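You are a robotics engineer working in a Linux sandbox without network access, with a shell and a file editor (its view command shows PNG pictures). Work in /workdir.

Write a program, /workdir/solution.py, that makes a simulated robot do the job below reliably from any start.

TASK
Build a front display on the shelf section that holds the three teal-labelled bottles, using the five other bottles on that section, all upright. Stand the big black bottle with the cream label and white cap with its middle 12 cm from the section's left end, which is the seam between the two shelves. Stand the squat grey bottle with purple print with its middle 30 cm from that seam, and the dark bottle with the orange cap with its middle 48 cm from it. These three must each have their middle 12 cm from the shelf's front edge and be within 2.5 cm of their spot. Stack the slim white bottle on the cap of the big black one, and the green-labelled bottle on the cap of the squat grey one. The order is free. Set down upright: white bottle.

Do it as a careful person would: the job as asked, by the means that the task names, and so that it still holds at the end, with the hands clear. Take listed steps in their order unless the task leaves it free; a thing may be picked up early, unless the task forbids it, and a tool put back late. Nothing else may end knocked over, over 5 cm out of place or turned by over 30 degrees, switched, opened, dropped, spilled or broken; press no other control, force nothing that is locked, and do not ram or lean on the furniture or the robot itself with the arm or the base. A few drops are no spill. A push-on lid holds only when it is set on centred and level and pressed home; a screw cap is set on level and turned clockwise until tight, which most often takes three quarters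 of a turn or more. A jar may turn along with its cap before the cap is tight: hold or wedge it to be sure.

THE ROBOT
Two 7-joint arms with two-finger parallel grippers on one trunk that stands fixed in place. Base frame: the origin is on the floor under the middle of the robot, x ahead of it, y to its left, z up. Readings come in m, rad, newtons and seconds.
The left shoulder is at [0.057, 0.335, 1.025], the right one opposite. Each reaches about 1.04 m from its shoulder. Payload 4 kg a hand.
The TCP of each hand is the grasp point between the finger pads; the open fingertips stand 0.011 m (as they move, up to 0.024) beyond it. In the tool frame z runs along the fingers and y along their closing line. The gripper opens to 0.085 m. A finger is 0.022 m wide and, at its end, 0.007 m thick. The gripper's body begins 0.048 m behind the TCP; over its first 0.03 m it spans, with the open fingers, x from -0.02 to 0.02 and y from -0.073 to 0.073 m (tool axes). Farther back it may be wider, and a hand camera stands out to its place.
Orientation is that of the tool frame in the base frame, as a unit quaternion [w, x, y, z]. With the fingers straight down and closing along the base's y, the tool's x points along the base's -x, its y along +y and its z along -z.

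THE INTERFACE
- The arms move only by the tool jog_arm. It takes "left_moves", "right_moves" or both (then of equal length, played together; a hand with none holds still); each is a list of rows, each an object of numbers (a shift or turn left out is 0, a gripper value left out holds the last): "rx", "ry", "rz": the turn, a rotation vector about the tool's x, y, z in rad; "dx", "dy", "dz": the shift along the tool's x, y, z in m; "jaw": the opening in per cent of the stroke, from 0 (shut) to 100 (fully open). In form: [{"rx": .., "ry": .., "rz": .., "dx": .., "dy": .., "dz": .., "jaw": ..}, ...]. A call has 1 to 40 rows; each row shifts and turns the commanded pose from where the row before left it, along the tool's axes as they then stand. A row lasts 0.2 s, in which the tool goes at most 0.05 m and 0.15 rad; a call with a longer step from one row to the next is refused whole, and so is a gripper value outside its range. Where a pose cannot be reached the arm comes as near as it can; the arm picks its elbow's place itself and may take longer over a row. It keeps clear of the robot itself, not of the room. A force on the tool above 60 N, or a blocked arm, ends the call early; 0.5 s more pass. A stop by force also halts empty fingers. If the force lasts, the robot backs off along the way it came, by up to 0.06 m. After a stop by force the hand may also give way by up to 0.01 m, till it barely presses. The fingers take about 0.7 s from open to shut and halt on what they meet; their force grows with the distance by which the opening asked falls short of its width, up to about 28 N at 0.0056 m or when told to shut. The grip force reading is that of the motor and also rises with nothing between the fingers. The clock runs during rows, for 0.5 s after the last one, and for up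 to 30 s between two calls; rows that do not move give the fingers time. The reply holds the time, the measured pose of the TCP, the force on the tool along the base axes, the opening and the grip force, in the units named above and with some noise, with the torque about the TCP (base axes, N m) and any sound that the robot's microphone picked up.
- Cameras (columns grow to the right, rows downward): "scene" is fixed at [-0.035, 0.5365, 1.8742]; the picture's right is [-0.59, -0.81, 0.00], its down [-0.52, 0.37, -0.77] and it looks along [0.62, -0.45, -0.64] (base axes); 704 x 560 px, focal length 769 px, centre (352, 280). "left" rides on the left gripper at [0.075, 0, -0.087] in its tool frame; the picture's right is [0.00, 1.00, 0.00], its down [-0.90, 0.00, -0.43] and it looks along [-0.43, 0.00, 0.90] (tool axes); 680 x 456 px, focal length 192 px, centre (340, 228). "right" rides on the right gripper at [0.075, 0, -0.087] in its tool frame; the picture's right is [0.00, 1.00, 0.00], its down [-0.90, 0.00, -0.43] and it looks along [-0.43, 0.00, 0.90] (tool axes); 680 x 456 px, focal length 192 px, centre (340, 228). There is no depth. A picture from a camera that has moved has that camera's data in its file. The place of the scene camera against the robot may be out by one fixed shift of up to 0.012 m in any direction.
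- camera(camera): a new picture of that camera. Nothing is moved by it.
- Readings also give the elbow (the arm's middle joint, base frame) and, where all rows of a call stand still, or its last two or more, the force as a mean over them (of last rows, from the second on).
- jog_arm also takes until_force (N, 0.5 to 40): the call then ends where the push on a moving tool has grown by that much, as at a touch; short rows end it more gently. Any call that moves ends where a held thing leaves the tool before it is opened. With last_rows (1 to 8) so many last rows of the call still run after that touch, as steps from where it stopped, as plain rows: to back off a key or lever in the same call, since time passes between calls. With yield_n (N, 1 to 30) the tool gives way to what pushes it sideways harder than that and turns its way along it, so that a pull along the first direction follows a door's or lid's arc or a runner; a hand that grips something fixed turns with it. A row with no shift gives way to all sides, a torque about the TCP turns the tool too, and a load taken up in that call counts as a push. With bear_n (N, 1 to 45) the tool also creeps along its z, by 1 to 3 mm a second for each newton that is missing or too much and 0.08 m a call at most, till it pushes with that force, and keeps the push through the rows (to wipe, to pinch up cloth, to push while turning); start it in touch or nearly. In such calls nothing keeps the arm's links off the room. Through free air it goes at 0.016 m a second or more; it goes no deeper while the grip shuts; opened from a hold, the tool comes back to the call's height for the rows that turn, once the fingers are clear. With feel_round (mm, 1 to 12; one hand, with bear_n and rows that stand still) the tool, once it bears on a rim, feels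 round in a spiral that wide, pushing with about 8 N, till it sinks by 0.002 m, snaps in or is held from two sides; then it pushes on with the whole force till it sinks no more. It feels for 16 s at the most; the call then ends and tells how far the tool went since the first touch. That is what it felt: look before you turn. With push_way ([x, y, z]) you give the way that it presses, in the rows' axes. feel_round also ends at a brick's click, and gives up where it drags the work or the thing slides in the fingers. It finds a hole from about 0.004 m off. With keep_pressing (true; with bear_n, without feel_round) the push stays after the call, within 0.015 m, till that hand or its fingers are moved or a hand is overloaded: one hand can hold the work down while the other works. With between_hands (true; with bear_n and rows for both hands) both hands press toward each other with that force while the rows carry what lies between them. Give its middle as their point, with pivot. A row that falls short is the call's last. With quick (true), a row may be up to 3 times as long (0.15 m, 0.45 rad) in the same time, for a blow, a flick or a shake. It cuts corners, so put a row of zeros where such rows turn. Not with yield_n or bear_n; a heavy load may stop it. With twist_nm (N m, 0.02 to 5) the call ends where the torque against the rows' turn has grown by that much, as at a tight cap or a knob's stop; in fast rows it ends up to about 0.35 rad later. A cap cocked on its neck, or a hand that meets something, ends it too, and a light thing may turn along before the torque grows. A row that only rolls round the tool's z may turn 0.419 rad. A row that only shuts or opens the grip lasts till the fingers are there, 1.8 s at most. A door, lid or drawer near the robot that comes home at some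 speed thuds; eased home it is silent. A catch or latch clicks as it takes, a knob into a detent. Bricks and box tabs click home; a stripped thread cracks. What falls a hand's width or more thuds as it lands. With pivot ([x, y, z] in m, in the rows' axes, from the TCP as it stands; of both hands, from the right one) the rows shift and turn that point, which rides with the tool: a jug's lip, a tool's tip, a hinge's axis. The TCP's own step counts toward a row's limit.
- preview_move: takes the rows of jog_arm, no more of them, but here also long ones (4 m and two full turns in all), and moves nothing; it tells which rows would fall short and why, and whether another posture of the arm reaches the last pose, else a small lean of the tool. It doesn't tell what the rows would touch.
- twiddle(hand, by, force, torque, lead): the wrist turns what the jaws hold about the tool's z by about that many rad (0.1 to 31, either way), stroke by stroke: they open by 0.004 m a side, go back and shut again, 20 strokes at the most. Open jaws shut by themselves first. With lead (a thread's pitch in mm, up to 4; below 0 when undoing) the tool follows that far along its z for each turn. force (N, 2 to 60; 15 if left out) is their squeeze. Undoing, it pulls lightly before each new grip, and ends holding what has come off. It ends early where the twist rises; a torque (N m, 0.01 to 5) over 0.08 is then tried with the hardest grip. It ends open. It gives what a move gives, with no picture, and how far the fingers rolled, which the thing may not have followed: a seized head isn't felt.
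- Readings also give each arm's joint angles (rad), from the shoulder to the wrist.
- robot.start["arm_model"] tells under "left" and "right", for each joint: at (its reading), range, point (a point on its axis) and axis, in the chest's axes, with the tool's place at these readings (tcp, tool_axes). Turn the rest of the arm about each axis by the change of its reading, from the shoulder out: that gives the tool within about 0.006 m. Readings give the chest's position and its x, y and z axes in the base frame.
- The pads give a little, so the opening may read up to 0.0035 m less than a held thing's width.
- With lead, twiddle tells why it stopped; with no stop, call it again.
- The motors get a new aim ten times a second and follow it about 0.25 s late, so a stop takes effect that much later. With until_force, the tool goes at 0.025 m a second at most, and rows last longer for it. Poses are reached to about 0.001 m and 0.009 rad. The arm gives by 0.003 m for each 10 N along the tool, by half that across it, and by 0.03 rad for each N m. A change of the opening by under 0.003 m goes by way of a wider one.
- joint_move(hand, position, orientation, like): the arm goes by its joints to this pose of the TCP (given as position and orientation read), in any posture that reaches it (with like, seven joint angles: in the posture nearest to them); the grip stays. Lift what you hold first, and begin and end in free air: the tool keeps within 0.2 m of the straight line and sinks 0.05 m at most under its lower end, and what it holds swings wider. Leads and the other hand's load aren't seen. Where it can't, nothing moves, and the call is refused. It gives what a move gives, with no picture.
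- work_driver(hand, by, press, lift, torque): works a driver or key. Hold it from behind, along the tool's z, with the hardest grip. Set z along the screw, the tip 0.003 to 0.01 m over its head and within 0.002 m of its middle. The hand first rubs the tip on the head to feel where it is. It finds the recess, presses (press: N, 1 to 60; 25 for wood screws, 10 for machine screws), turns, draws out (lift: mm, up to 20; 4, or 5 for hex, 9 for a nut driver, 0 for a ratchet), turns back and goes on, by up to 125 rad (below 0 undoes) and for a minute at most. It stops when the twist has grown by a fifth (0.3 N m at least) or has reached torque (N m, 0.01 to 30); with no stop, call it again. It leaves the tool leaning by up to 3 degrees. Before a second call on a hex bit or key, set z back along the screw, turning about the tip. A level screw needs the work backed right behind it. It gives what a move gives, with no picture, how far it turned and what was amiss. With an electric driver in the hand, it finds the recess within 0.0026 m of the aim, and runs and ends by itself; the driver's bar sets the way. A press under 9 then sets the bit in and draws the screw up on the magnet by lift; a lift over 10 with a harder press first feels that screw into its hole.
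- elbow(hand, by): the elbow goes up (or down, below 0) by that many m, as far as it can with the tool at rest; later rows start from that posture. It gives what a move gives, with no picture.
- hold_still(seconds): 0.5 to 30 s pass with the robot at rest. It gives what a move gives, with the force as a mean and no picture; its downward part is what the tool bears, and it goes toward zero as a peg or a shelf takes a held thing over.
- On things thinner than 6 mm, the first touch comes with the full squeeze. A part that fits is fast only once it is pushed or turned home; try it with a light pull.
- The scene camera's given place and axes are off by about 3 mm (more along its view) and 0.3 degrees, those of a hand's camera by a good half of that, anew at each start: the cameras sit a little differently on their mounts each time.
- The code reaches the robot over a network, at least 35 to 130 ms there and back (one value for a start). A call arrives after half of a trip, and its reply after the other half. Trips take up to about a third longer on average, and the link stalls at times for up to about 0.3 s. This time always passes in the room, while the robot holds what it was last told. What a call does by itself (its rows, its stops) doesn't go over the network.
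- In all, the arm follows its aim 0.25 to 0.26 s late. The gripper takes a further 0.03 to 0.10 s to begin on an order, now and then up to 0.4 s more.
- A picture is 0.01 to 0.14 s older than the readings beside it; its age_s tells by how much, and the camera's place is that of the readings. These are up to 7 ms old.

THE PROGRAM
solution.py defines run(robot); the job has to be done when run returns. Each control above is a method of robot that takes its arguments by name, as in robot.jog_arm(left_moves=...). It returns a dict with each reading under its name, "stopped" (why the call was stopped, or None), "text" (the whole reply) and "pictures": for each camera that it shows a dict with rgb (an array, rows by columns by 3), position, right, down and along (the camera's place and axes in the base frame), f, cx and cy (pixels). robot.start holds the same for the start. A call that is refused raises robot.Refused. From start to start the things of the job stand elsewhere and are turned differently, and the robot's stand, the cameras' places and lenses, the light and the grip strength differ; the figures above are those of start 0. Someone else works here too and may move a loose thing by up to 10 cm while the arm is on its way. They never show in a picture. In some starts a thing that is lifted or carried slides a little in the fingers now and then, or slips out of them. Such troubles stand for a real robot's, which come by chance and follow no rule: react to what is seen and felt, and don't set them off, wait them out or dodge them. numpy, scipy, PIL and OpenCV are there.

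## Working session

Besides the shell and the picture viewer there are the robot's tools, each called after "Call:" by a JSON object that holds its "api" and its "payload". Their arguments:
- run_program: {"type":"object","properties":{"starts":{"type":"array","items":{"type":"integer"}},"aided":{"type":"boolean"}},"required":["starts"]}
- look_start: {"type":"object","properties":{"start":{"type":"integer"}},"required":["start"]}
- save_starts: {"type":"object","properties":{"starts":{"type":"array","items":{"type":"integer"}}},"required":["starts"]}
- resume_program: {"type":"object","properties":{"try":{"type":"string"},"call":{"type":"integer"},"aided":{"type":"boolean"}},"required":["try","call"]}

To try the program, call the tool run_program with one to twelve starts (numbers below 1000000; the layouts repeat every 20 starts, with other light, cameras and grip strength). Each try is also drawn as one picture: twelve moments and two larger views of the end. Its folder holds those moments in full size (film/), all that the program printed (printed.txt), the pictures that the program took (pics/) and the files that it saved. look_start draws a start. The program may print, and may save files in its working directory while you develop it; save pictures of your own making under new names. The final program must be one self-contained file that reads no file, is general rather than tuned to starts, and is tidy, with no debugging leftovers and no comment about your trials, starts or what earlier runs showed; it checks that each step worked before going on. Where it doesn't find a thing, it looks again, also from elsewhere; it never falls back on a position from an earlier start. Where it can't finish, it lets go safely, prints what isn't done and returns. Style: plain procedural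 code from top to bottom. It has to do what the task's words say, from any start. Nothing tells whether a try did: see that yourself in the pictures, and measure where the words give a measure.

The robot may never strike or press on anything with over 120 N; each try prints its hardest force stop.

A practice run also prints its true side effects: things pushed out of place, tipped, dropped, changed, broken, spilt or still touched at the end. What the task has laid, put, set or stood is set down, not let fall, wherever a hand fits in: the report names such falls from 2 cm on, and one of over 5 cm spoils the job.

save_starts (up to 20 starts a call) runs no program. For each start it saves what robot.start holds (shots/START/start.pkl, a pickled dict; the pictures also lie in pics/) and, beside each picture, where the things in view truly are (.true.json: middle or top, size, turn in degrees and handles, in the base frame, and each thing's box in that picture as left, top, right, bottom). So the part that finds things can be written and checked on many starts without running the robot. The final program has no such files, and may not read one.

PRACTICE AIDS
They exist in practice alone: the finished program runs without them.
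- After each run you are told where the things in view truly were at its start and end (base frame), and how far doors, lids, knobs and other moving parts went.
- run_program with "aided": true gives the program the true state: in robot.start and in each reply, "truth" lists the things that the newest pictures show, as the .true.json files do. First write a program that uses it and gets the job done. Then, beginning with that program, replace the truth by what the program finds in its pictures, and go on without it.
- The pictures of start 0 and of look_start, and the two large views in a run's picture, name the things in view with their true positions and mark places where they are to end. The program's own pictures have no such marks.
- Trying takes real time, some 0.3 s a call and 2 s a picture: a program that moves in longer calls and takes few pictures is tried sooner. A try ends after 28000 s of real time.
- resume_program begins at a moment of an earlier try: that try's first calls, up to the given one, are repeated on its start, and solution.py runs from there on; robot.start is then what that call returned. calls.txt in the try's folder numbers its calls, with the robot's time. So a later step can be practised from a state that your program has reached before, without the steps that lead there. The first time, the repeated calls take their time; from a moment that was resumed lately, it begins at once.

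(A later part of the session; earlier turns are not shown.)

Call:
{"api": "run_program", "payload": {"starts": [0,2,9], "aided": true}}

```text
start 0: the program ran to its end; ended at 195 s after 98 calls; force stops 0; side effects: none; picture: runs/005_start0/film.png
truly, at the start (base frame, m): collagen bottle middle [0.823, 0.307, 0.987], turned -98.0 degrees; right bay main shelf top [0.71, -0.121, 0.93], turned -90.0 degrees; zinc bottle middle [0.82, -0.29, 0.972], turned -100.0 degrees; lutein bottle middle [0.77, 0.21, 0.979], turned -90.0 degrees; calcium bottle middle [0.815, 0.138, 0.976], turned 49.0 degrees; spirulina bottle middle [0.79, 0.02, 0.974], turned -90.0 degrees; price card middle [0.602, -0.105, 0.93], turned -92.0 degrees; price card middle [0.593, 0.08, 0.93], turned -89.0 degrees; price card middle [0.597, 0.542, 0.93], turned -92.0 degrees; price card middle [0.595, -0.31, 0.93], turned -88.0 degrees
truly, at the end (base frame, m): collagen bottle middle [0.68, 0.23, 0.987], turned -98.0 degrees; right bay main shelf top [0.71, -0.121, 0.93], turned -90.0 degrees; zinc bottle middle [0.82, -0.29, 0.972], turned -100.0 degrees; lutein bottle middle [0.68, -0.13, 0.979], turned -90.0 degrees; calcium bottle middle [0.815, 0.138, 0.976], turned 49.0 degrees; spirulina bottle middle [0.76, -0.22, 0.974], turned -90.0 degrees; price card middle [0.585, 0.288, 0.93], turned -82.0 degrees; price card middle [0.595, -0.31, 0.93], turned -88.0 degrees; price card middle [0.597, 0.542, 0.93], turned -92.0 degrees; bottle cap middle [0.68, 0.23, 1.036], turned -98.0 degrees

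start 2: the program ran to its end; ended at 255 s after 127 calls; force stops 0; side effects: none; picture: runs/005_start2/film.png
truly, at the start (base frame, m): collagen bottle middle [0.673, 0.457, 0.987], turned -98.0 degrees; right bay main shelf top [0.56, 0.03, 0.93], turned -90.0 degrees; zinc bottle middle [0.67, -0.14, 0.972], turned -100.0 degrees; lutein bottle middle [0.617, 0.318, 0.979], turned 114.0 degrees; calcium bottle middle [0.655, 0.234, 0.976], turned -92.0 degrees; spirulina bottle middle [0.64, 0.17, 0.974], turned -90.0 degrees; price card middle [0.446, 0.692, 0.93], turned -92.0 degrees; price card middle [0.445, -0.16, 0.93], turned -88.0 degrees; bottle cap middle [0.573, 0.728, 1.032], turned -95.0 degrees; price card middle [0.435, 0.438, 0.93], turned -82.0 degrees; bottle cap middle [0.67, -0.14, 1.009], turned -100.0 degrees; iron bottle middle [0.573, 0.728, 0.985], turned -95.0 degrees; bottle cap middle [0.625, 0.668, 1.032], turned -90.0 degrees
truly, at the end (base frame, m): collagen bottle middle [0.53, 0.383, 0.987], turned -123.0 degrees; right bay main shelf top [0.56, 0.03, 0.93], turned -90.0 degrees; zinc bottle middle [0.53, 0.201, 0.972], turned -88.0 degrees; lutein bottle middle [0.53, 0.021, 0.979], turned 114.0 degrees; calcium bottle middle [0.53, 0.383, 1.093], turned -39.0 degrees; spirulina bottle middle [0.53, 0.202, 1.062], turned -48.0 degrees; bottle cap middle [0.53, 0.383, 1.133], turned -39.0 degrees; bottle cap middle [0.53, 0.383, 1.036], turned -123.0 degrees; bottle cap middle [0.53, 0.202, 1.101], turned -48.0 degrees; price card middle [0.435, 0.438, 0.93], turned -82.0 degrees; bottle cap middle [0.53, 0.201, 1.009], turned -88.0 degrees; price card middle [0.443, 0.231, 0.93], turned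 -89.0 degrees; price card middle [0.445, -0.16, 0.93], turned -88.0 degrees; bottle cap middle [0.53, 0.021, 1.024], turned 114.0 degrees; bottle cap middle [0.664, 0.025, 1.017], turned -90.0 degrees; price card middle [0.446, 0.692, 0.93], turned -92.0 degrees

start 9: the program ran to its end; ended at 328 s after 151 calls; force stops 0; side effects: zinc shelf tipped; spirulina low tipped; spirulina low on the floor; spirulina low/cap on the floor; card collagen was pushed out of place; picture: runs/005_start9/film.png
truly, at the start (base frame, m): collagen bottle middle [0.873, 0.257, 0.987], turned -98.0 degrees; right bay main shelf top [0.76, -0.171, 0.93], turned -90.0 degrees; zinc bottle middle [0.87, -0.34, 0.972], turned -100.0 degrees; lutein bottle middle [0.812, 0.166, 0.979], turned -111.0 degrees; calcium bottle middle [0.861, 0.038, 0.976], turned -26.0 degrees; spirulina bottle middle [0.84, -0.03, 0.974], turned -90.0 degrees; price card middle [0.635, 0.238, 0.93], turned -82.0 degrees; price card middle [0.652, -0.155, 0.93], turned -92.0 degrees; price card middle [0.643, 0.03, 0.93], turned -89.0 degrees
truly, at the end (base frame, m): collagen bottle middle [0.73, 0.179, 0.987], turned -98.0 degrees; right bay main shelf top [0.76, -0.171, 0.93], turned -90.0 degrees; zinc bottle middle [0.768, -0.062, 0.957], turned -141.0 degrees; lutein bottle middle [0.73, -0.18, 0.979], turned -111.0 degrees; calcium bottle middle [0.731, 0.178, 1.093], turned -26.0 degrees; spirulina bottle middle [0.251, -0.098, 0.026], turned -37.0 degrees; price card middle [0.645, -0.36, 0.93], turned -88.0 degrees; price card middle [0.647, 0.492, 0.93], turned -92.0 degrees
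```

```bash
cd /workdir; for d in runs/005*; do echo $d; grep -E "TRUE|REFUSED|CRASH|FOLLOW|SWING|!!|NEXT|END true|Error" $d/dev.txt | grep -v "changed by as much" | cut -c1-250; done
```

```text
runs/005_start0
  48.5 NEXT_MOVE ['green', [[0.2, -0.57, 0.0], [0.0, 0.0, 1.0]]] cpu 2.1
  74.3 FOLLOW False cpu 0.0
  92.4 NEXT_MOVE ['orange', [[0.12, -0.48, 0.0], [0.0, 0.0, 1.0]]] cpu 1.3
 117.5 FOLLOW False cpu 0.0
 143.0 NEXT_MOVE ['black', [[0.12, -0.12, 0.0], [0.0, 0.0, 1.0]]] cpu 1.0
 166.2 FOLLOW False cpu 0.0
 176.0 NEXT_MOVE ['white', [[0.12, -0.12, 0.117], [0.0, 0.0, 1.0]]] cpu 0.7
 176.0 REFUSED joint_move it found no way there; nothing moved
 176.0 SWING_TO False cpu 0.0
 176.0 NEXT_MOVE ['white', [[0.12, -0.12, 0.117], [0.0, 0.0, 1.0]]] cpu 0.6
 176.0 REFUSED joint_move it found no way there; nothing moved
 176.0 SWING_TO False cpu 0.0
 176.0 NEXT_MOVE ['white', [[0.12, -0.12, 0.117], [0.0, 0.0, 1.0]]] cpu 0.7
 176.0 REFUSED joint_move it found no way there; nothing moved
 176.0 SWING_TO False cpu 0.0
 176.0 NEXT_MOVE ['white', [[0.12, -0.12, 0.117], [0.0, 0.0, 1.0]]] cpu 0.6
 176.0 REFUSED joint_move it found no way there; nothing moved
 176.0 SWING_TO False cpu 0.0
 176.0 NEXT_MOVE ['white', [[0.12, -0.12, 0.117], [0.0, 0.0, 1.0]]] cpu 0.6
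 176.0 REFUSED joint_move it found no way there; nothing moved
 176.0 SWING_TO False cpu 0.0
 176.0 NEXT_MOVE ['white', [[0.12, -0.12, 0.117], [0.0, 0.0, 1.0]]] cpu 0.6
 176.0 REFUSED joint_move it found no way there; nothing moved
 176.0 SWING_TO False cpu 0.0
 176.0 NEXT_MOVE ['white', [[0.12, -0.12, 0.117], [0.0, 0.0, 1.0]]] cpu 0.6
 176.0 REFUSED joint_move it found no way there; nothing moved
 176.0 SWING_TO False cpu 0.0
 176.0 NEXT_MOVE ['white', [[0.12, -0.12, 0.117], [0.0, 0.0, 1.0]]] cpu 0.6
 176.0 REFUSED joint_move it found no way there; nothing moved
 176.0 SWING_TO False cpu 0.0
 176.0 NEXT_MOVE ['white', [[0.12, -0.12, 0.117], [0.0, 0.0, 1.0]]] cpu 0.7
 176.0 REFUSED joint_move it found no way there; nothing moved
 176.0 SWING_TO False cpu 0.0
 176.0 NEXT_MOVE ['white', [[0.12, -0.12, 0.117], [0.0, 0.0, 1.0]]] cpu 0.6
 176.0 REFUSED joint_move it found no way there; nothing moved
 176.0 SWING_TO False cpu 0.0
 176.0 NEXT_MOVE ['white', [[0.12, -0.12, 0.117], [0.0, 0.0, 1.0]]] cpu 0.6
 176.0 REFUSED joint_move it found no way there; nothing moved
 176.0 SWING_TO False cpu 0.0
 176.0 NEXT_MOVE ['white', [[0.12, -0.12, 0.117], [0.0, 0.0, 1.0]]] cpu 0.6
 176.0 REFUSED joint_move it found no way there; nothing moved
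 176.0 SWING_TO False cpu 0.0
 176.0 NEXT_MOVE ['white', [[0.12, -0.12, 0.117], [0.0, 0.0, 1.0]]] cpu 0.7
 176.0 REFUSED joint_move it found no way there; nothing moved
 176.0 SWING_TO False cpu 0.0
 176.0 END true {'black': [[0.12, -0.12, 0.0], [0.0, 0.0, 1.0]], 'grey': [[0.26, -0.64, -0.0], [0.0, 0.0, 1.0]], 'orange': [[0.12, -0.48, 0.0], [0.0, 0.0, 1.0]], 'white': [[0.255, -0.212, 0.0], [0.0, 0.0, 1.0]], 'green': [[0.2, -0.57, -0.0], [0.0, 0.
runs/005_start2
  35.8 REFUSED joint_move it found no way there; nothing moved
  35.8 SWING_TO False cpu 0.0
  39.9 NEXT_MOVE ['orange', [[0.12, -0.48, 0.0], [0.0, 0.0, 1.0]]] cpu 5.2
  68.4 FOLLOW False cpu 0.0
  87.1 NEXT_MOVE ['black', [[0.12, -0.12, 0.0], [0.0, 0.0, 1.0]]] cpu 4.1
 112.6 FOLLOW False cpu 0.0
 122.4 NEXT_MOVE ['grey', [[0.12, -0.3, 0.0], [0.0, 0.0, 1.0]]] cpu 1.6
 150.0 FOLLOW False cpu 0.0
 160.6 FOLLOW False cpu 0.0
 161.6 FOLLOW False cpu 0.0
 162.6 FOLLOW False cpu 0.0
 168.9    joint r [ 0.085 -0.808  0.321] w 72.4 q [-0.5 -0.4 -0.7  2.4 -0.9 -0.5  0.1]  !! ['stops so far: 1', 'stopped (right hand): the arm was blocked; the commanded pose is now the measured one']
 168.9 SWING_TO False cpu 0.0
 168.9 NEXT_MOVE ['white', [[0.12, -0.118, 0.117], [0.0, 0.0, 1.0]]] cpu 0.4
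 176.1    joint l [-0.    -0.126  0.19 ] w 80.2 q [ 1.2 -1.3  0.9  2.3  0.8  0.6  0.1]  !! ['stops so far: 1']
 177.3    jog_a l [-0.    -0.126  0.19 ] w 62.9 q [ 1.2 -1.2  0.9  2.3  0.8  0.6  0.1]  !! ['stops so far: 1']
 180.7    jog_a l [ 0.226 -0.209  0.09 ] w 62.9 q [ 2.2 -1.4  1.3  1.4  0.8  1.2  0.8]  !! ['stops so far: 1']
 183.3    jog_a l [ 0.242 -0.262  0.051] w 62.3 q [ 2.2 -1.5  1.3  1.5  0.9  1.   0.7]  !! ['stops so far: 1']
 184.7    jog_a l [ 0.244 -0.263  0.05 ] w 44.3 q [ 2.2 -1.5  1.3  1.5  0.9  1.1  0.7] rel [  1  -3 -50] tilt 0 !! ['stops so far: 1']
 186.7    jog_a l [ 0.243 -0.264  0.068] w 44.3 q [ 2.2 -1.4  1.3  1.5  0.9  1.1  0.7] rel [  1  -3 -50] tilt 0 !! ['stops so far: 1']
 192.7    jog_a l [ 0.117 -0.117  0.184] w 44.3 q [ 1.4 -0.8  1.1  2.1  1.   0.5 -0.4] rel [  3  -1 -50] tilt 0 !! ['stops so far: 1']
 194.3    jog_a l [ 0.118 -0.117  0.177] w 44.3 q [ 1.4 -0.7  1.2  2.2  1.   0.4 -0.4] rel [  3  -1 -50] tilt 0 !! ['stops so far: 1']
 196.4 FOLLOW False cpu 0.0
 197.6    jog_a l [ 0.118 -0.117  0.167] w 63.7 q [ 1.4 -0.7  1.2  2.2  1.   0.4 -0.4]  !! ['stops so far: 1']
 200.2    jog_a l [ 0.062 -0.098  0.209] w 63.7 q [ 1.2 -0.9  0.9  2.1  0.9  0.7 -0.3]  !! ['stops so far: 1']
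 202.9    jog_a l [ 0.001 -0.068  0.269] w 63.7 q [ 1.  -1.1  0.7  2.2  0.8  0.7 -0.2]  !! ['stops so far: 1']
 206.8    joint l [-0.086 -0.119  0.279] w 63.7 q [-0.2 -0.9 -0.   2.4  0.   0.5 -0. ]  !! ['stops so far: 1']
 206.8 NEXT_MOVE ['green', [[0.12, -0.3, 0.088], [0.0, 0.0, 1.0]]] cpu 0.2
 221.8    joint l [-0.    -0.197  0.19 ] w 63.7 q [ 1.2 -1.1  0.8  2.4  0.9  0.4 -0.3]  !! ['stops so far: 1']
 222.9    jog_a l [-0.    -0.197  0.19 ] w 70.5 q [ 1.2 -1.1  0.8  2.4  0.9  0.4 -0.3]  !! ['stops so far: 1']
 228.0    jog_a l [ 0.222 -0.263  0.076] w 70.5 q [ 2.3 -1.6  1.2  1.3  0.8  1.3  1. ]  !! ['stops so far: 1']
 230.6    jog_a l [ 0.23  -0.326  0.046] w 70.5 q [ 2.4 -1.6  1.2  1.4  0.8  1.1  0.9]  !! ['stops so far: 1']
 232.0    jog_a l [ 0.23  -0.326  0.046] w 51.6 q [ 2.4 -1.6  1.2  1.4  0.8  1.1  0.9] rel [  0  -5 -47] tilt 0 !! ['stops so far: 1']
 234.0    jog_a l [ 0.231 -0.327  0.065] w 51.6 q [ 2.4 -1.6  1.2  1.4  0.8  1.2  0.9] rel [  0  -5 -47] tilt 0 !! ['stops so far: 1']
 241.2    jog_a l [ 0.117 -0.295  0.153] w 51.6 q [ 1.7 -0.7  1.5  2.3  1.1 -0.1 -0.3] rel [  4  -4 -46] tilt 0 !! ['stops so far: 1']
 242.8    jog_a l [ 0.116 -0.296  0.144] w 51.6 q [ 1.7 -0.6  1.5  2.3  1.1 -0.1 -0.3] rel [  4  -3 -46] tilt 0 !! ['stops so far: 1']
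 244.8 FOLLOW False cpu 0.0
 246.1    jog_a l [ 0.115 -0.296  0.134] w 70.4 q [ 1.8 -0.6  1.6  2.3  1.1 -0.2 -0.3]  !! ['stops so far: 1']
 248.8    jog_a l [ 0.069 -0.254  0.164] w 70.4 q [ 1.5 -0.9  1.2  2.4  1.1  0.2 -0.3]  !! ['stops so far: 1']
 251.0    jog_a l [ 0.001 -0.196  0.226] w 70.4 q [ 1.3 -1.1  0.7  2.3  0.9  0.6 -0.3]  !! ['stops so far: 1']
 255.4    joint l [-0.085 -0.118  0.279] w 70.4 q [-0.2 -0.9 -0.   2.3 -0.   0.5  0. ]  !! ['stops so far: 1']
 255.4 NEXT_MOVE None cpu 0.0
 255.4 END true {'black': [[0.12, -0.118, 0.0], [0.0, 0.0, 1.0]], 'grey': [[0.12, -0.3, -0.0], [0.0, 0.0, 1.0]], 'orange': [[0.12, -0.48, 0.0], [0.0, 0.0, 1.0]], 'white': [[0.12, -0.118, 0.117], [0.0, 0.0, 1.0]], 'green': [[0.12, -0.299, 0.088], [0.0
runs/005_start9
  48.7 NEXT_MOVE ['orange', [[0.12, -0.48, 0.0], [0.0, 0.0, 1.0]]] cpu 5.8
  78.4 FOLLOW False cpu 0.0
 103.3 NEXT_MOVE ['black', [[0.12, -0.12, 0.0], [0.0, 0.0, 1.0]]] cpu 5.3
 131.1 FOLLOW False cpu 0.0
 141.0 NEXT_MOVE ['green', [[0.2, -0.03, 0.0], [0.0, 0.0, 1.0]]] cpu 2.1
 168.9 FOLLOW False cpu 0.0
 186.7 REFUSED joint_move it found no way there; nothing moved
 186.7 SWING_TO False cpu 0.0
 186.7 NEXT_MOVE ['white', [[0.12, -0.121, 0.117], [0.0, 0.0, 1.0]]] cpu 0.7
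 216.6 FOLLOW False cpu 0.0
 227.5 NEXT_MOVE ['grey', [[0.12, -0.3, 0.0], [0.0, 0.0, 1.0]]] cpu 0.4
 252.1 FOLLOW False cpu 0.0
 276.7 NEXT_MOVE ['green', [[0.12, -0.3, 0.088], [0.0, 0.0, 1.0]]] cpu 0.2
 301.7 TRUE MOVE grey [ 0.12 -0.3  -0.  ] -> [ 0.127 -0.317  0.011] [ 0.218 -0.381  0.898] 26
 305.2 FOLLOW False cpu 0.0
 306.6    jog_a l [ 0.116 -0.3    0.171] w 70.6 q [ 1.   0.6  0.6  1.4 -0.1  0.3 -0.3]  !! ['heard: thud, thud']
 306.6 TRUE MOVE grey [ 0.128 -0.316  0.009] -> [ 0.132 -0.329  0.027] [ 0.621 -0.783  0.   ] 90
 306.6 TRUE MOVE green [ 0.12  -0.301  0.096] -> [ 0.059 -0.355  0.026] [-0.385  0.923  0.   ] 90
 309.2    jog_a l [ 0.06  -0.288  0.21 ] w 70.6 q [ 1.2  0.4  0.8  1.6  0.   0.3 -0.4]  !! ['heard: thud, thud, thud']
 309.2 TRUE MOVE green [ 0.058 -0.355  0.026] -> [-0.359 -0.398 -0.948] [0. 0. 1.] 90
 319.4 TRUE MOVE grey [ 0.132 -0.329  0.027] -> [ 0.158 -0.362 -0.015] [0. 0. 1.] 90
 327.7 NEXT_MOVE None cpu 0.0
 327.7 END true {'black': [[0.12, -0.121, 0.0], [0.0, 0.0, 1.0]], 'grey': [[0.158, -0.362, -0.015], [0.0, 0.0, 1.0]], 'orange': [[0.12, -0.48, 0.0], [0.0, 0.0, 1.0]], 'white': [[0.121, -0.122, 0.117], [0.0, 0.0, 1.0]], 'green': [[-0.359, -0.398, -0.9
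```

```bash
cd /workdir && ls . src dev runs && wc -l src/* && cat build.sh && cat src/p0_head.py src/p1_geom.py
```

```text
.:
__pycache__
build.sh
dev
pics
runs
shots
solution.py
src
start0
summ.py

dev:
jobs.pkl
kin.py
lib.py
mont.py
o1
o2
post1.pkl
post2.pkl
t1.py
t2.py
t3.py
t4.py
t5.py
u.py

runs:
002_start0
003_start0
003_start2
004_start0
004_start2
004_start9
005_start0
005_start2
005_start9

src:
hooks.py
p0_head.py
p1_geom.py
p2_motion.py
p4_plan.py
p5_job.py
stub.py
   73 src/hooks.py
   55 src/p0_head.py
  214 src/p1_geom.py
   98 src/p2_motion.py
  259 src/p4_plan.py
  105 src/p5_job.py
   23 src/stub.py
  827 total
#!/bin/bash
cd /workdir/src; cat p*.py $@ > ../solution.py; python3 -m py_compile ../solution.py && wc -l ../solution.py
"""Build the front display of bottles on the shelf section with the teal bottles.

The hand cameras find the section and the bottles. Each round then picks the next
move from what is seen, plans it clear of shelf and bottles, makes it and checks it.

Places are given in the shelf frame: its origin is on the deck where the seam meets the
front edge, x runs into the shelf, y to the left and z up. A bottle's place is a pair
(middle of its foot, axis); a tool's pose is a pair (position, rotation matrix).
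"""
import heapq
import itertools

import cv2
import numpy as np
from scipy.interpolate import BSpline
from scipy.optimize import least_squares
from scipy.spatial.transform import Rotation

# The job.
SPOTS = {"black": (0.12, -0.12), "grey": (0.12, -0.30), "orange": (0.12, -0.48)}
STANDS_ON = {"white": "black", "green": "grey"}
MOVABLE = (*SPOTS, *STANDS_ON)
SPOT_TOLERANCE = 0.014
STACK_TOLERANCE = 0.010

# The shelf section.
DEPTH, WIDTH, HEADROOM = 0.30, 0.94, 0.405
SHELF_BOXES = np.array([
    [[0, -WIDTH, -0.035], [DEPTH, 1, 0]],                           # deck
    [[0, -WIDTH, HEADROOM], [DEPTH, 1, HEADROOM + 0.06]],           # shelves above
    [[DEPTH, -WIDTH, -1], [DEPTH + 0.3, 1, 1]],                     # back wall
    [[0.2, -0.02, HEADROOM - 0.08], [DEPTH, 0.02, HEADROOM]],       # brackets
    [[0.2, -WIDTH, HEADROOM - 0.08], [DEPTH, 0.02 - WIDTH, HEADROOM]],
    [[0.12, 0.13, 0], [DEPTH, 1, 0.12]],                            # goods of the next section
])

KINDS = {
    "orange": dict(radius=0.0255, height=0.101, grip=0.048),
    "teal": dict(radius=0.0275, height=0.094, grip=0.045),
    "black": dict(radius=0.031, height=0.117, grip=0.056),
    "green": dict(radius=0.026, height=0.092, grip=0.044),
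    "grey": dict(radius=0.027, height=0.088, grip=0.044),
    "white": dict(radius=0.0225, height=0.095, grip=0.046),
}

# The robot.
HANDS = ("left", "right")
READY = np.array([-0.2, -0.9, 0.0, 2.35, 0.0, 0.5, 0.0])
STROKE = 0.085
WRIST_BACK = 0.31
WRIST_REACH = (0.26, 0.715)
PAD_LEAD = 0.005
APPROACH = 0.07
HOVER = 0.018
UP = np.array([0.0, 0.0, 1.0])


# ---------------------------------------------------------------- geometry

def unit(v):
    return v / np.maximum(np.linalg.norm(v, axis=-1, keepdims=True), 1e-9)


def turn(rotvec):
    rotvec = np.asarray(rotvec, float)
    return Rotation.from_rotvec(rotvec.reshape(-1, 3)).as_matrix().reshape(*rotvec.shape, 3)


def turn_between(first, second):
    """The rotation vector, in outer axes, from one orientation to another."""
    return Rotation.from_matrix(second @ first.T).as_rotvec()


def kind_of(name):
    return KINDS[name.split()[0]]


def middle_of(name, place):
    return place[0] + place[1] * kind_of(name)["height"] / 2


def is_upright(place):
    return place[1][2] > 0.9


def tool_axes(toward, axis, pitch):
    """Fingers pointing along `toward`, dipped by `pitch` against `axis`, camera on top."""
    pitch = np.asarray(pitch)[..., None]
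    z = np.cos(pitch) * toward - np.sin(pitch) * axis
    x = np.sin(pitch) * toward + np.cos(pitch) * axis
    return np.stack([x, np.cross(z, x), z], -1)


def heading(angle):
    return np.stack([np.cos(angle), np.sin(angle), 0 * np.asarray(angle)], -1)


def backed(pose, by):
    return pose[0] - by * pose[1][..., 2], pose[1]


def raised(pose, by):
    return pose[0] + by * UP, pose[1]


def hand_balls(opening):
    """Balls (x, y, z, radius) in the tool frame that cover fingers, cameras and wrist."""
    half = opening / 2
    lead = 0.013 * np.sqrt(max(0, 1 - (opening / 0.087) ** 2)) - 0.002
    balls = [(0, 0, -0.112, 0.04), (0, 0, -0.14, 0.042), (-0.04, 0, -0.11, 0.02),
             (0.082, 0, -0.103, 0.026), (0.05, 0, -0.157, 0.045), (0, 0, -0.18, 0.047),
             (0, 0, -0.22, 0.047), (0, 0, -0.26, 0.05), (0, 0, -WRIST_BACK, 0.06)]
    for side in (-1, 1):
        for x in (-0.006, 0.006):
            balls += [(x, side * y, z + lead, r) for y, z, r in (
                (half + 0.004, 0.006, 0.006), (half + 0.006, -0.007, 0.007),
                (half + 0.007, -0.02, 0.007), (half + 0.011, -0.034, 0.01),
                (half + 0.019, -0.046, 0.012), (0.7 * half + 0.03, -0.063, 0.014))]
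            balls.append((2 * x, side * 0.018, -0.088, 0.02))
        balls += [(0, side * (0.35 * half + 0.038), -0.085, 0.02),
                  (0, side * (0.5 * half + 0.012), -0.062, 0.018)]
    return np.array(balls)


def bottle_balls(name, held):
    """Balls that cover a bottle whose place in the tool frame is `held`."""
    kind = kind_of(name)
    foot, axis = held
    radius, across = kind["radius"], unit(np.cross([0, 1, 0], axis))
    balls = [(*(foot + h * axis), radius) for h in np.linspace(radius, kind["height"] - 0.012, 5)]
    for angle in np.arange(8) * np.pi / 4:
        out = np.cos(angle) * across + np.sin(angle) * np.cross(axis, across)
        balls.append((*(foot + 0.008 * axis + (radius - 0.007) * out), 0.008))
    return np.array(balls)


def gap_to_bottle(points, name, place):
    kind = kind_of(name)
    offset = points - middle_of(name, place).astype(points.dtype)
    along = offset @ place[1].astype(points.dtype)
    out = np.sqrt(np.abs(np.einsum("...i,...i", offset, offset) - along ** 2)) - kind["radius"]
    end = np.abs(along) - kind["height"] / 2
    return np.where((out > 0) & (end > 0), np.sqrt(out ** 2 + end ** 2), np.maximum(out, end))


def gap_to_shelf(points):
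    gap = np.inf
    coordinates = [np.ascontiguousarray(points[..., i]) for i in range(3)]
    for low, high in SHELF_BOXES.tolist():
        out = [np.maximum(a - c, c - b) for a, b, c in zip(low, high, coordinates)]
        outside = np.sqrt(sum(np.maximum(o, 0) ** 2 for o in out))
        gap = np.minimum(gap, outside + np.minimum(np.maximum(np.maximum(*out[:2]), out[2]), 0))
    return gap


def ball_centres(poses, balls):
    positions, rotations = poses
    return (positions[..., None, :] + balls[:, :3] @ np.swapaxes(rotations, -1, -2)).astype(np.float32)


def clearance(poses, balls, bottles):
    """The least gap between the balls and the shelf or bottles, for each pose."""
    centres = ball_centres(poses, balls)
    gap = gap_to_shelf(centres)
    for name, place in bottles.items():
        gap = np.minimum(gap, gap_to_bottle(centres, name, place))
    return (gap - balls[:, 3]).min(-1)


# ---------------------------------------------------------------- the arm's model

def to_shelf(cell, pose):
    origin, axes = cell["frame"]
    return (pose[0] - origin) @ axes, axes.T @ pose[1]


def to_base(cell, pose):
    origin, axes = cell["frame"]
    return origin + axes @ pose[0], axes @ pose[1]


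def arm_chain(cell, hand, angles):
    """The joints' points and axes and the tool's pose at these angles, in the shelf frame."""
    model = cell["arms"][hand]
    shift, rotation = to_shelf(cell, cell["chest"])
    points, axes = np.empty((7, 3)), np.empty((7, 3))
    for i in range(7):
        points[i], axes[i] = rotation @ model["point"][i] + shift, rotation @ model["axis"][i]
        step = cv2.Rodrigues(axes[i] * (angles[i] - model["at"][i]))[0]
        rotation, shift = step @ rotation, step @ (shift - points[i]) + points[i]
    return points, axes, (rotation @ model["tcp"] + shift, rotation @ model["tool_axes"].T)


def reach_margin(cell, hand, poses):
    """How far the wrist is inside the arm's reach, and clear of the other hand at rest."""
    shoulder = arm_chain(cell, hand, READY)[0][1]
    idle_joints, _, idle_tool = arm_chain(cell, HANDS[hand == "left"], READY)
    span = np.linalg.norm(backed(poses, WRIST_BACK)[0] - shoulder, axis=-1)
    margin = np.minimum(span - WRIST_REACH[0], WRIST_REACH[1] - span)
    for idle, by in itertools.product(np.linspace(idle_joints[5], idle_tool[0], 3), (0.1, WRIST_BACK)):
        margin = np.minimum(margin, np.linalg.norm(backed(poses, by)[0] - idle, axis=-1) - 0.19)
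    return margin


def arm_gap(points):
    """The least gap between the shelf and the upper arm or forearm."""
    links = np.vstack([np.linspace(points[1], points[3], 10), np.linspace(points[3], points[5], 10)])
    return gap_to_shelf(links).min() - 0.06


def step_toward(cell, hand, angles, pose):
    """One step of the least joint motion toward a pose, easing off the joints' limits."""
    low, high = cell["arms"][hand]["range"].T
    points, axes, tool = arm_chain(cell, hand, angles)
    jacobian = np.vstack([np.cross(axes, tool[0] - points).T, axes.T])
    error = np.r_[pose[0] - tool[0], cv2.Rodrigues(pose[1] @ tool[1].T)[0].ravel()]
    ease = 0.3 * (np.clip(angles, low + 0.5, high - 0.5) - angles)
    square = jacobian @ jacobian.T + 1e-5 * np.eye(6)
    step = ease + jacobian.T @ np.linalg.solve(square, error - jacobian @ ease)
    return angles + step / max(1, np.abs(step).max() / 0.4), points, np.abs(error).max()


def slack_of(cell, hand, angles):
    low, high = cell["arms"][hand]["range"].T
    return np.minimum(angles - low, high - angles)


def postures_at(cell, hand, pose):
    """Different postures that reach a pose, the least twisted first."""
    found = []
    for swivel, twist, bend in itertools.product((0, -0.7, 0.7, -1.5, 1.5), (0, -1.4, 1.4), (-0.7, 0.7)):
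        angles = np.array([swivel, 0.5 + 0.4 * abs(swivel), swivel, 1.9, twist, bend, READY[6] - twist])
        for _ in range(25):
            angles, points, error = step_toward(cell, hand, angles, pose)
            if error < 0.001:
                break
        fresh = all(np.abs(angles - other).max() > 0.4 for other in found)
        if error < 0.001 and fresh and slack_of(cell, hand, angles).min() > 0.05 and points[3, 2] > points[1, 2]:
            found.append(angles)
    return sorted(found, key=lambda angles: np.square(angles[::2]).sum())


def rehearse(cell, hand, angles, path):
    """Follow a path in the model as the controller would, and give the strain of it.

    The strain grows near the joints' limits, near the shelf and where a joint has to race.
    It is infinite if the arm cannot follow.
    """
    strain = 0
    for pose in zip(*path):
        before = angles
        for _ in range(2):
            angles, points, error = step_toward(cell, hand, angles, pose)
        slack, gap = slack_of(cell, hand, angles), arm_gap(points)
        if slack.min() < 0.04 or error > 0.01 or gap < 0.008:
            return np.inf
        strain = max(strain, 4 * max(0, 0.65 - np.delete(slack, 3).min()) + 30 * max(0, 0.05 - gap)
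                     + np.abs(angles - before).max())
    return strain


def swing_is_clear(cell, hand, start, end, bottles):
    """Whether the arm can go by its joints from one posture to another."""
    chains = [arm_chain(cell, hand, angles) for angles in np.linspace(start, end, 14)]
    poses = tuple(np.array([chain[2][i] for chain in chains]) for i in (0, 1))
    aside = np.cross(poses[0] - poses[0][0], unit(poses[0][-1] - poses[0][0]))
    return (np.linalg.norm(aside, axis=1).max() < 0.18 and poses[0][:, 2].min() > poses[0][[0, -1], 2].min() - 0.04
            and min(arm_gap(chain[0]) for chain in chains) > 0.02
            and clearance(poses, hand_balls(STROKE), bottles).min() > 0.025)
```

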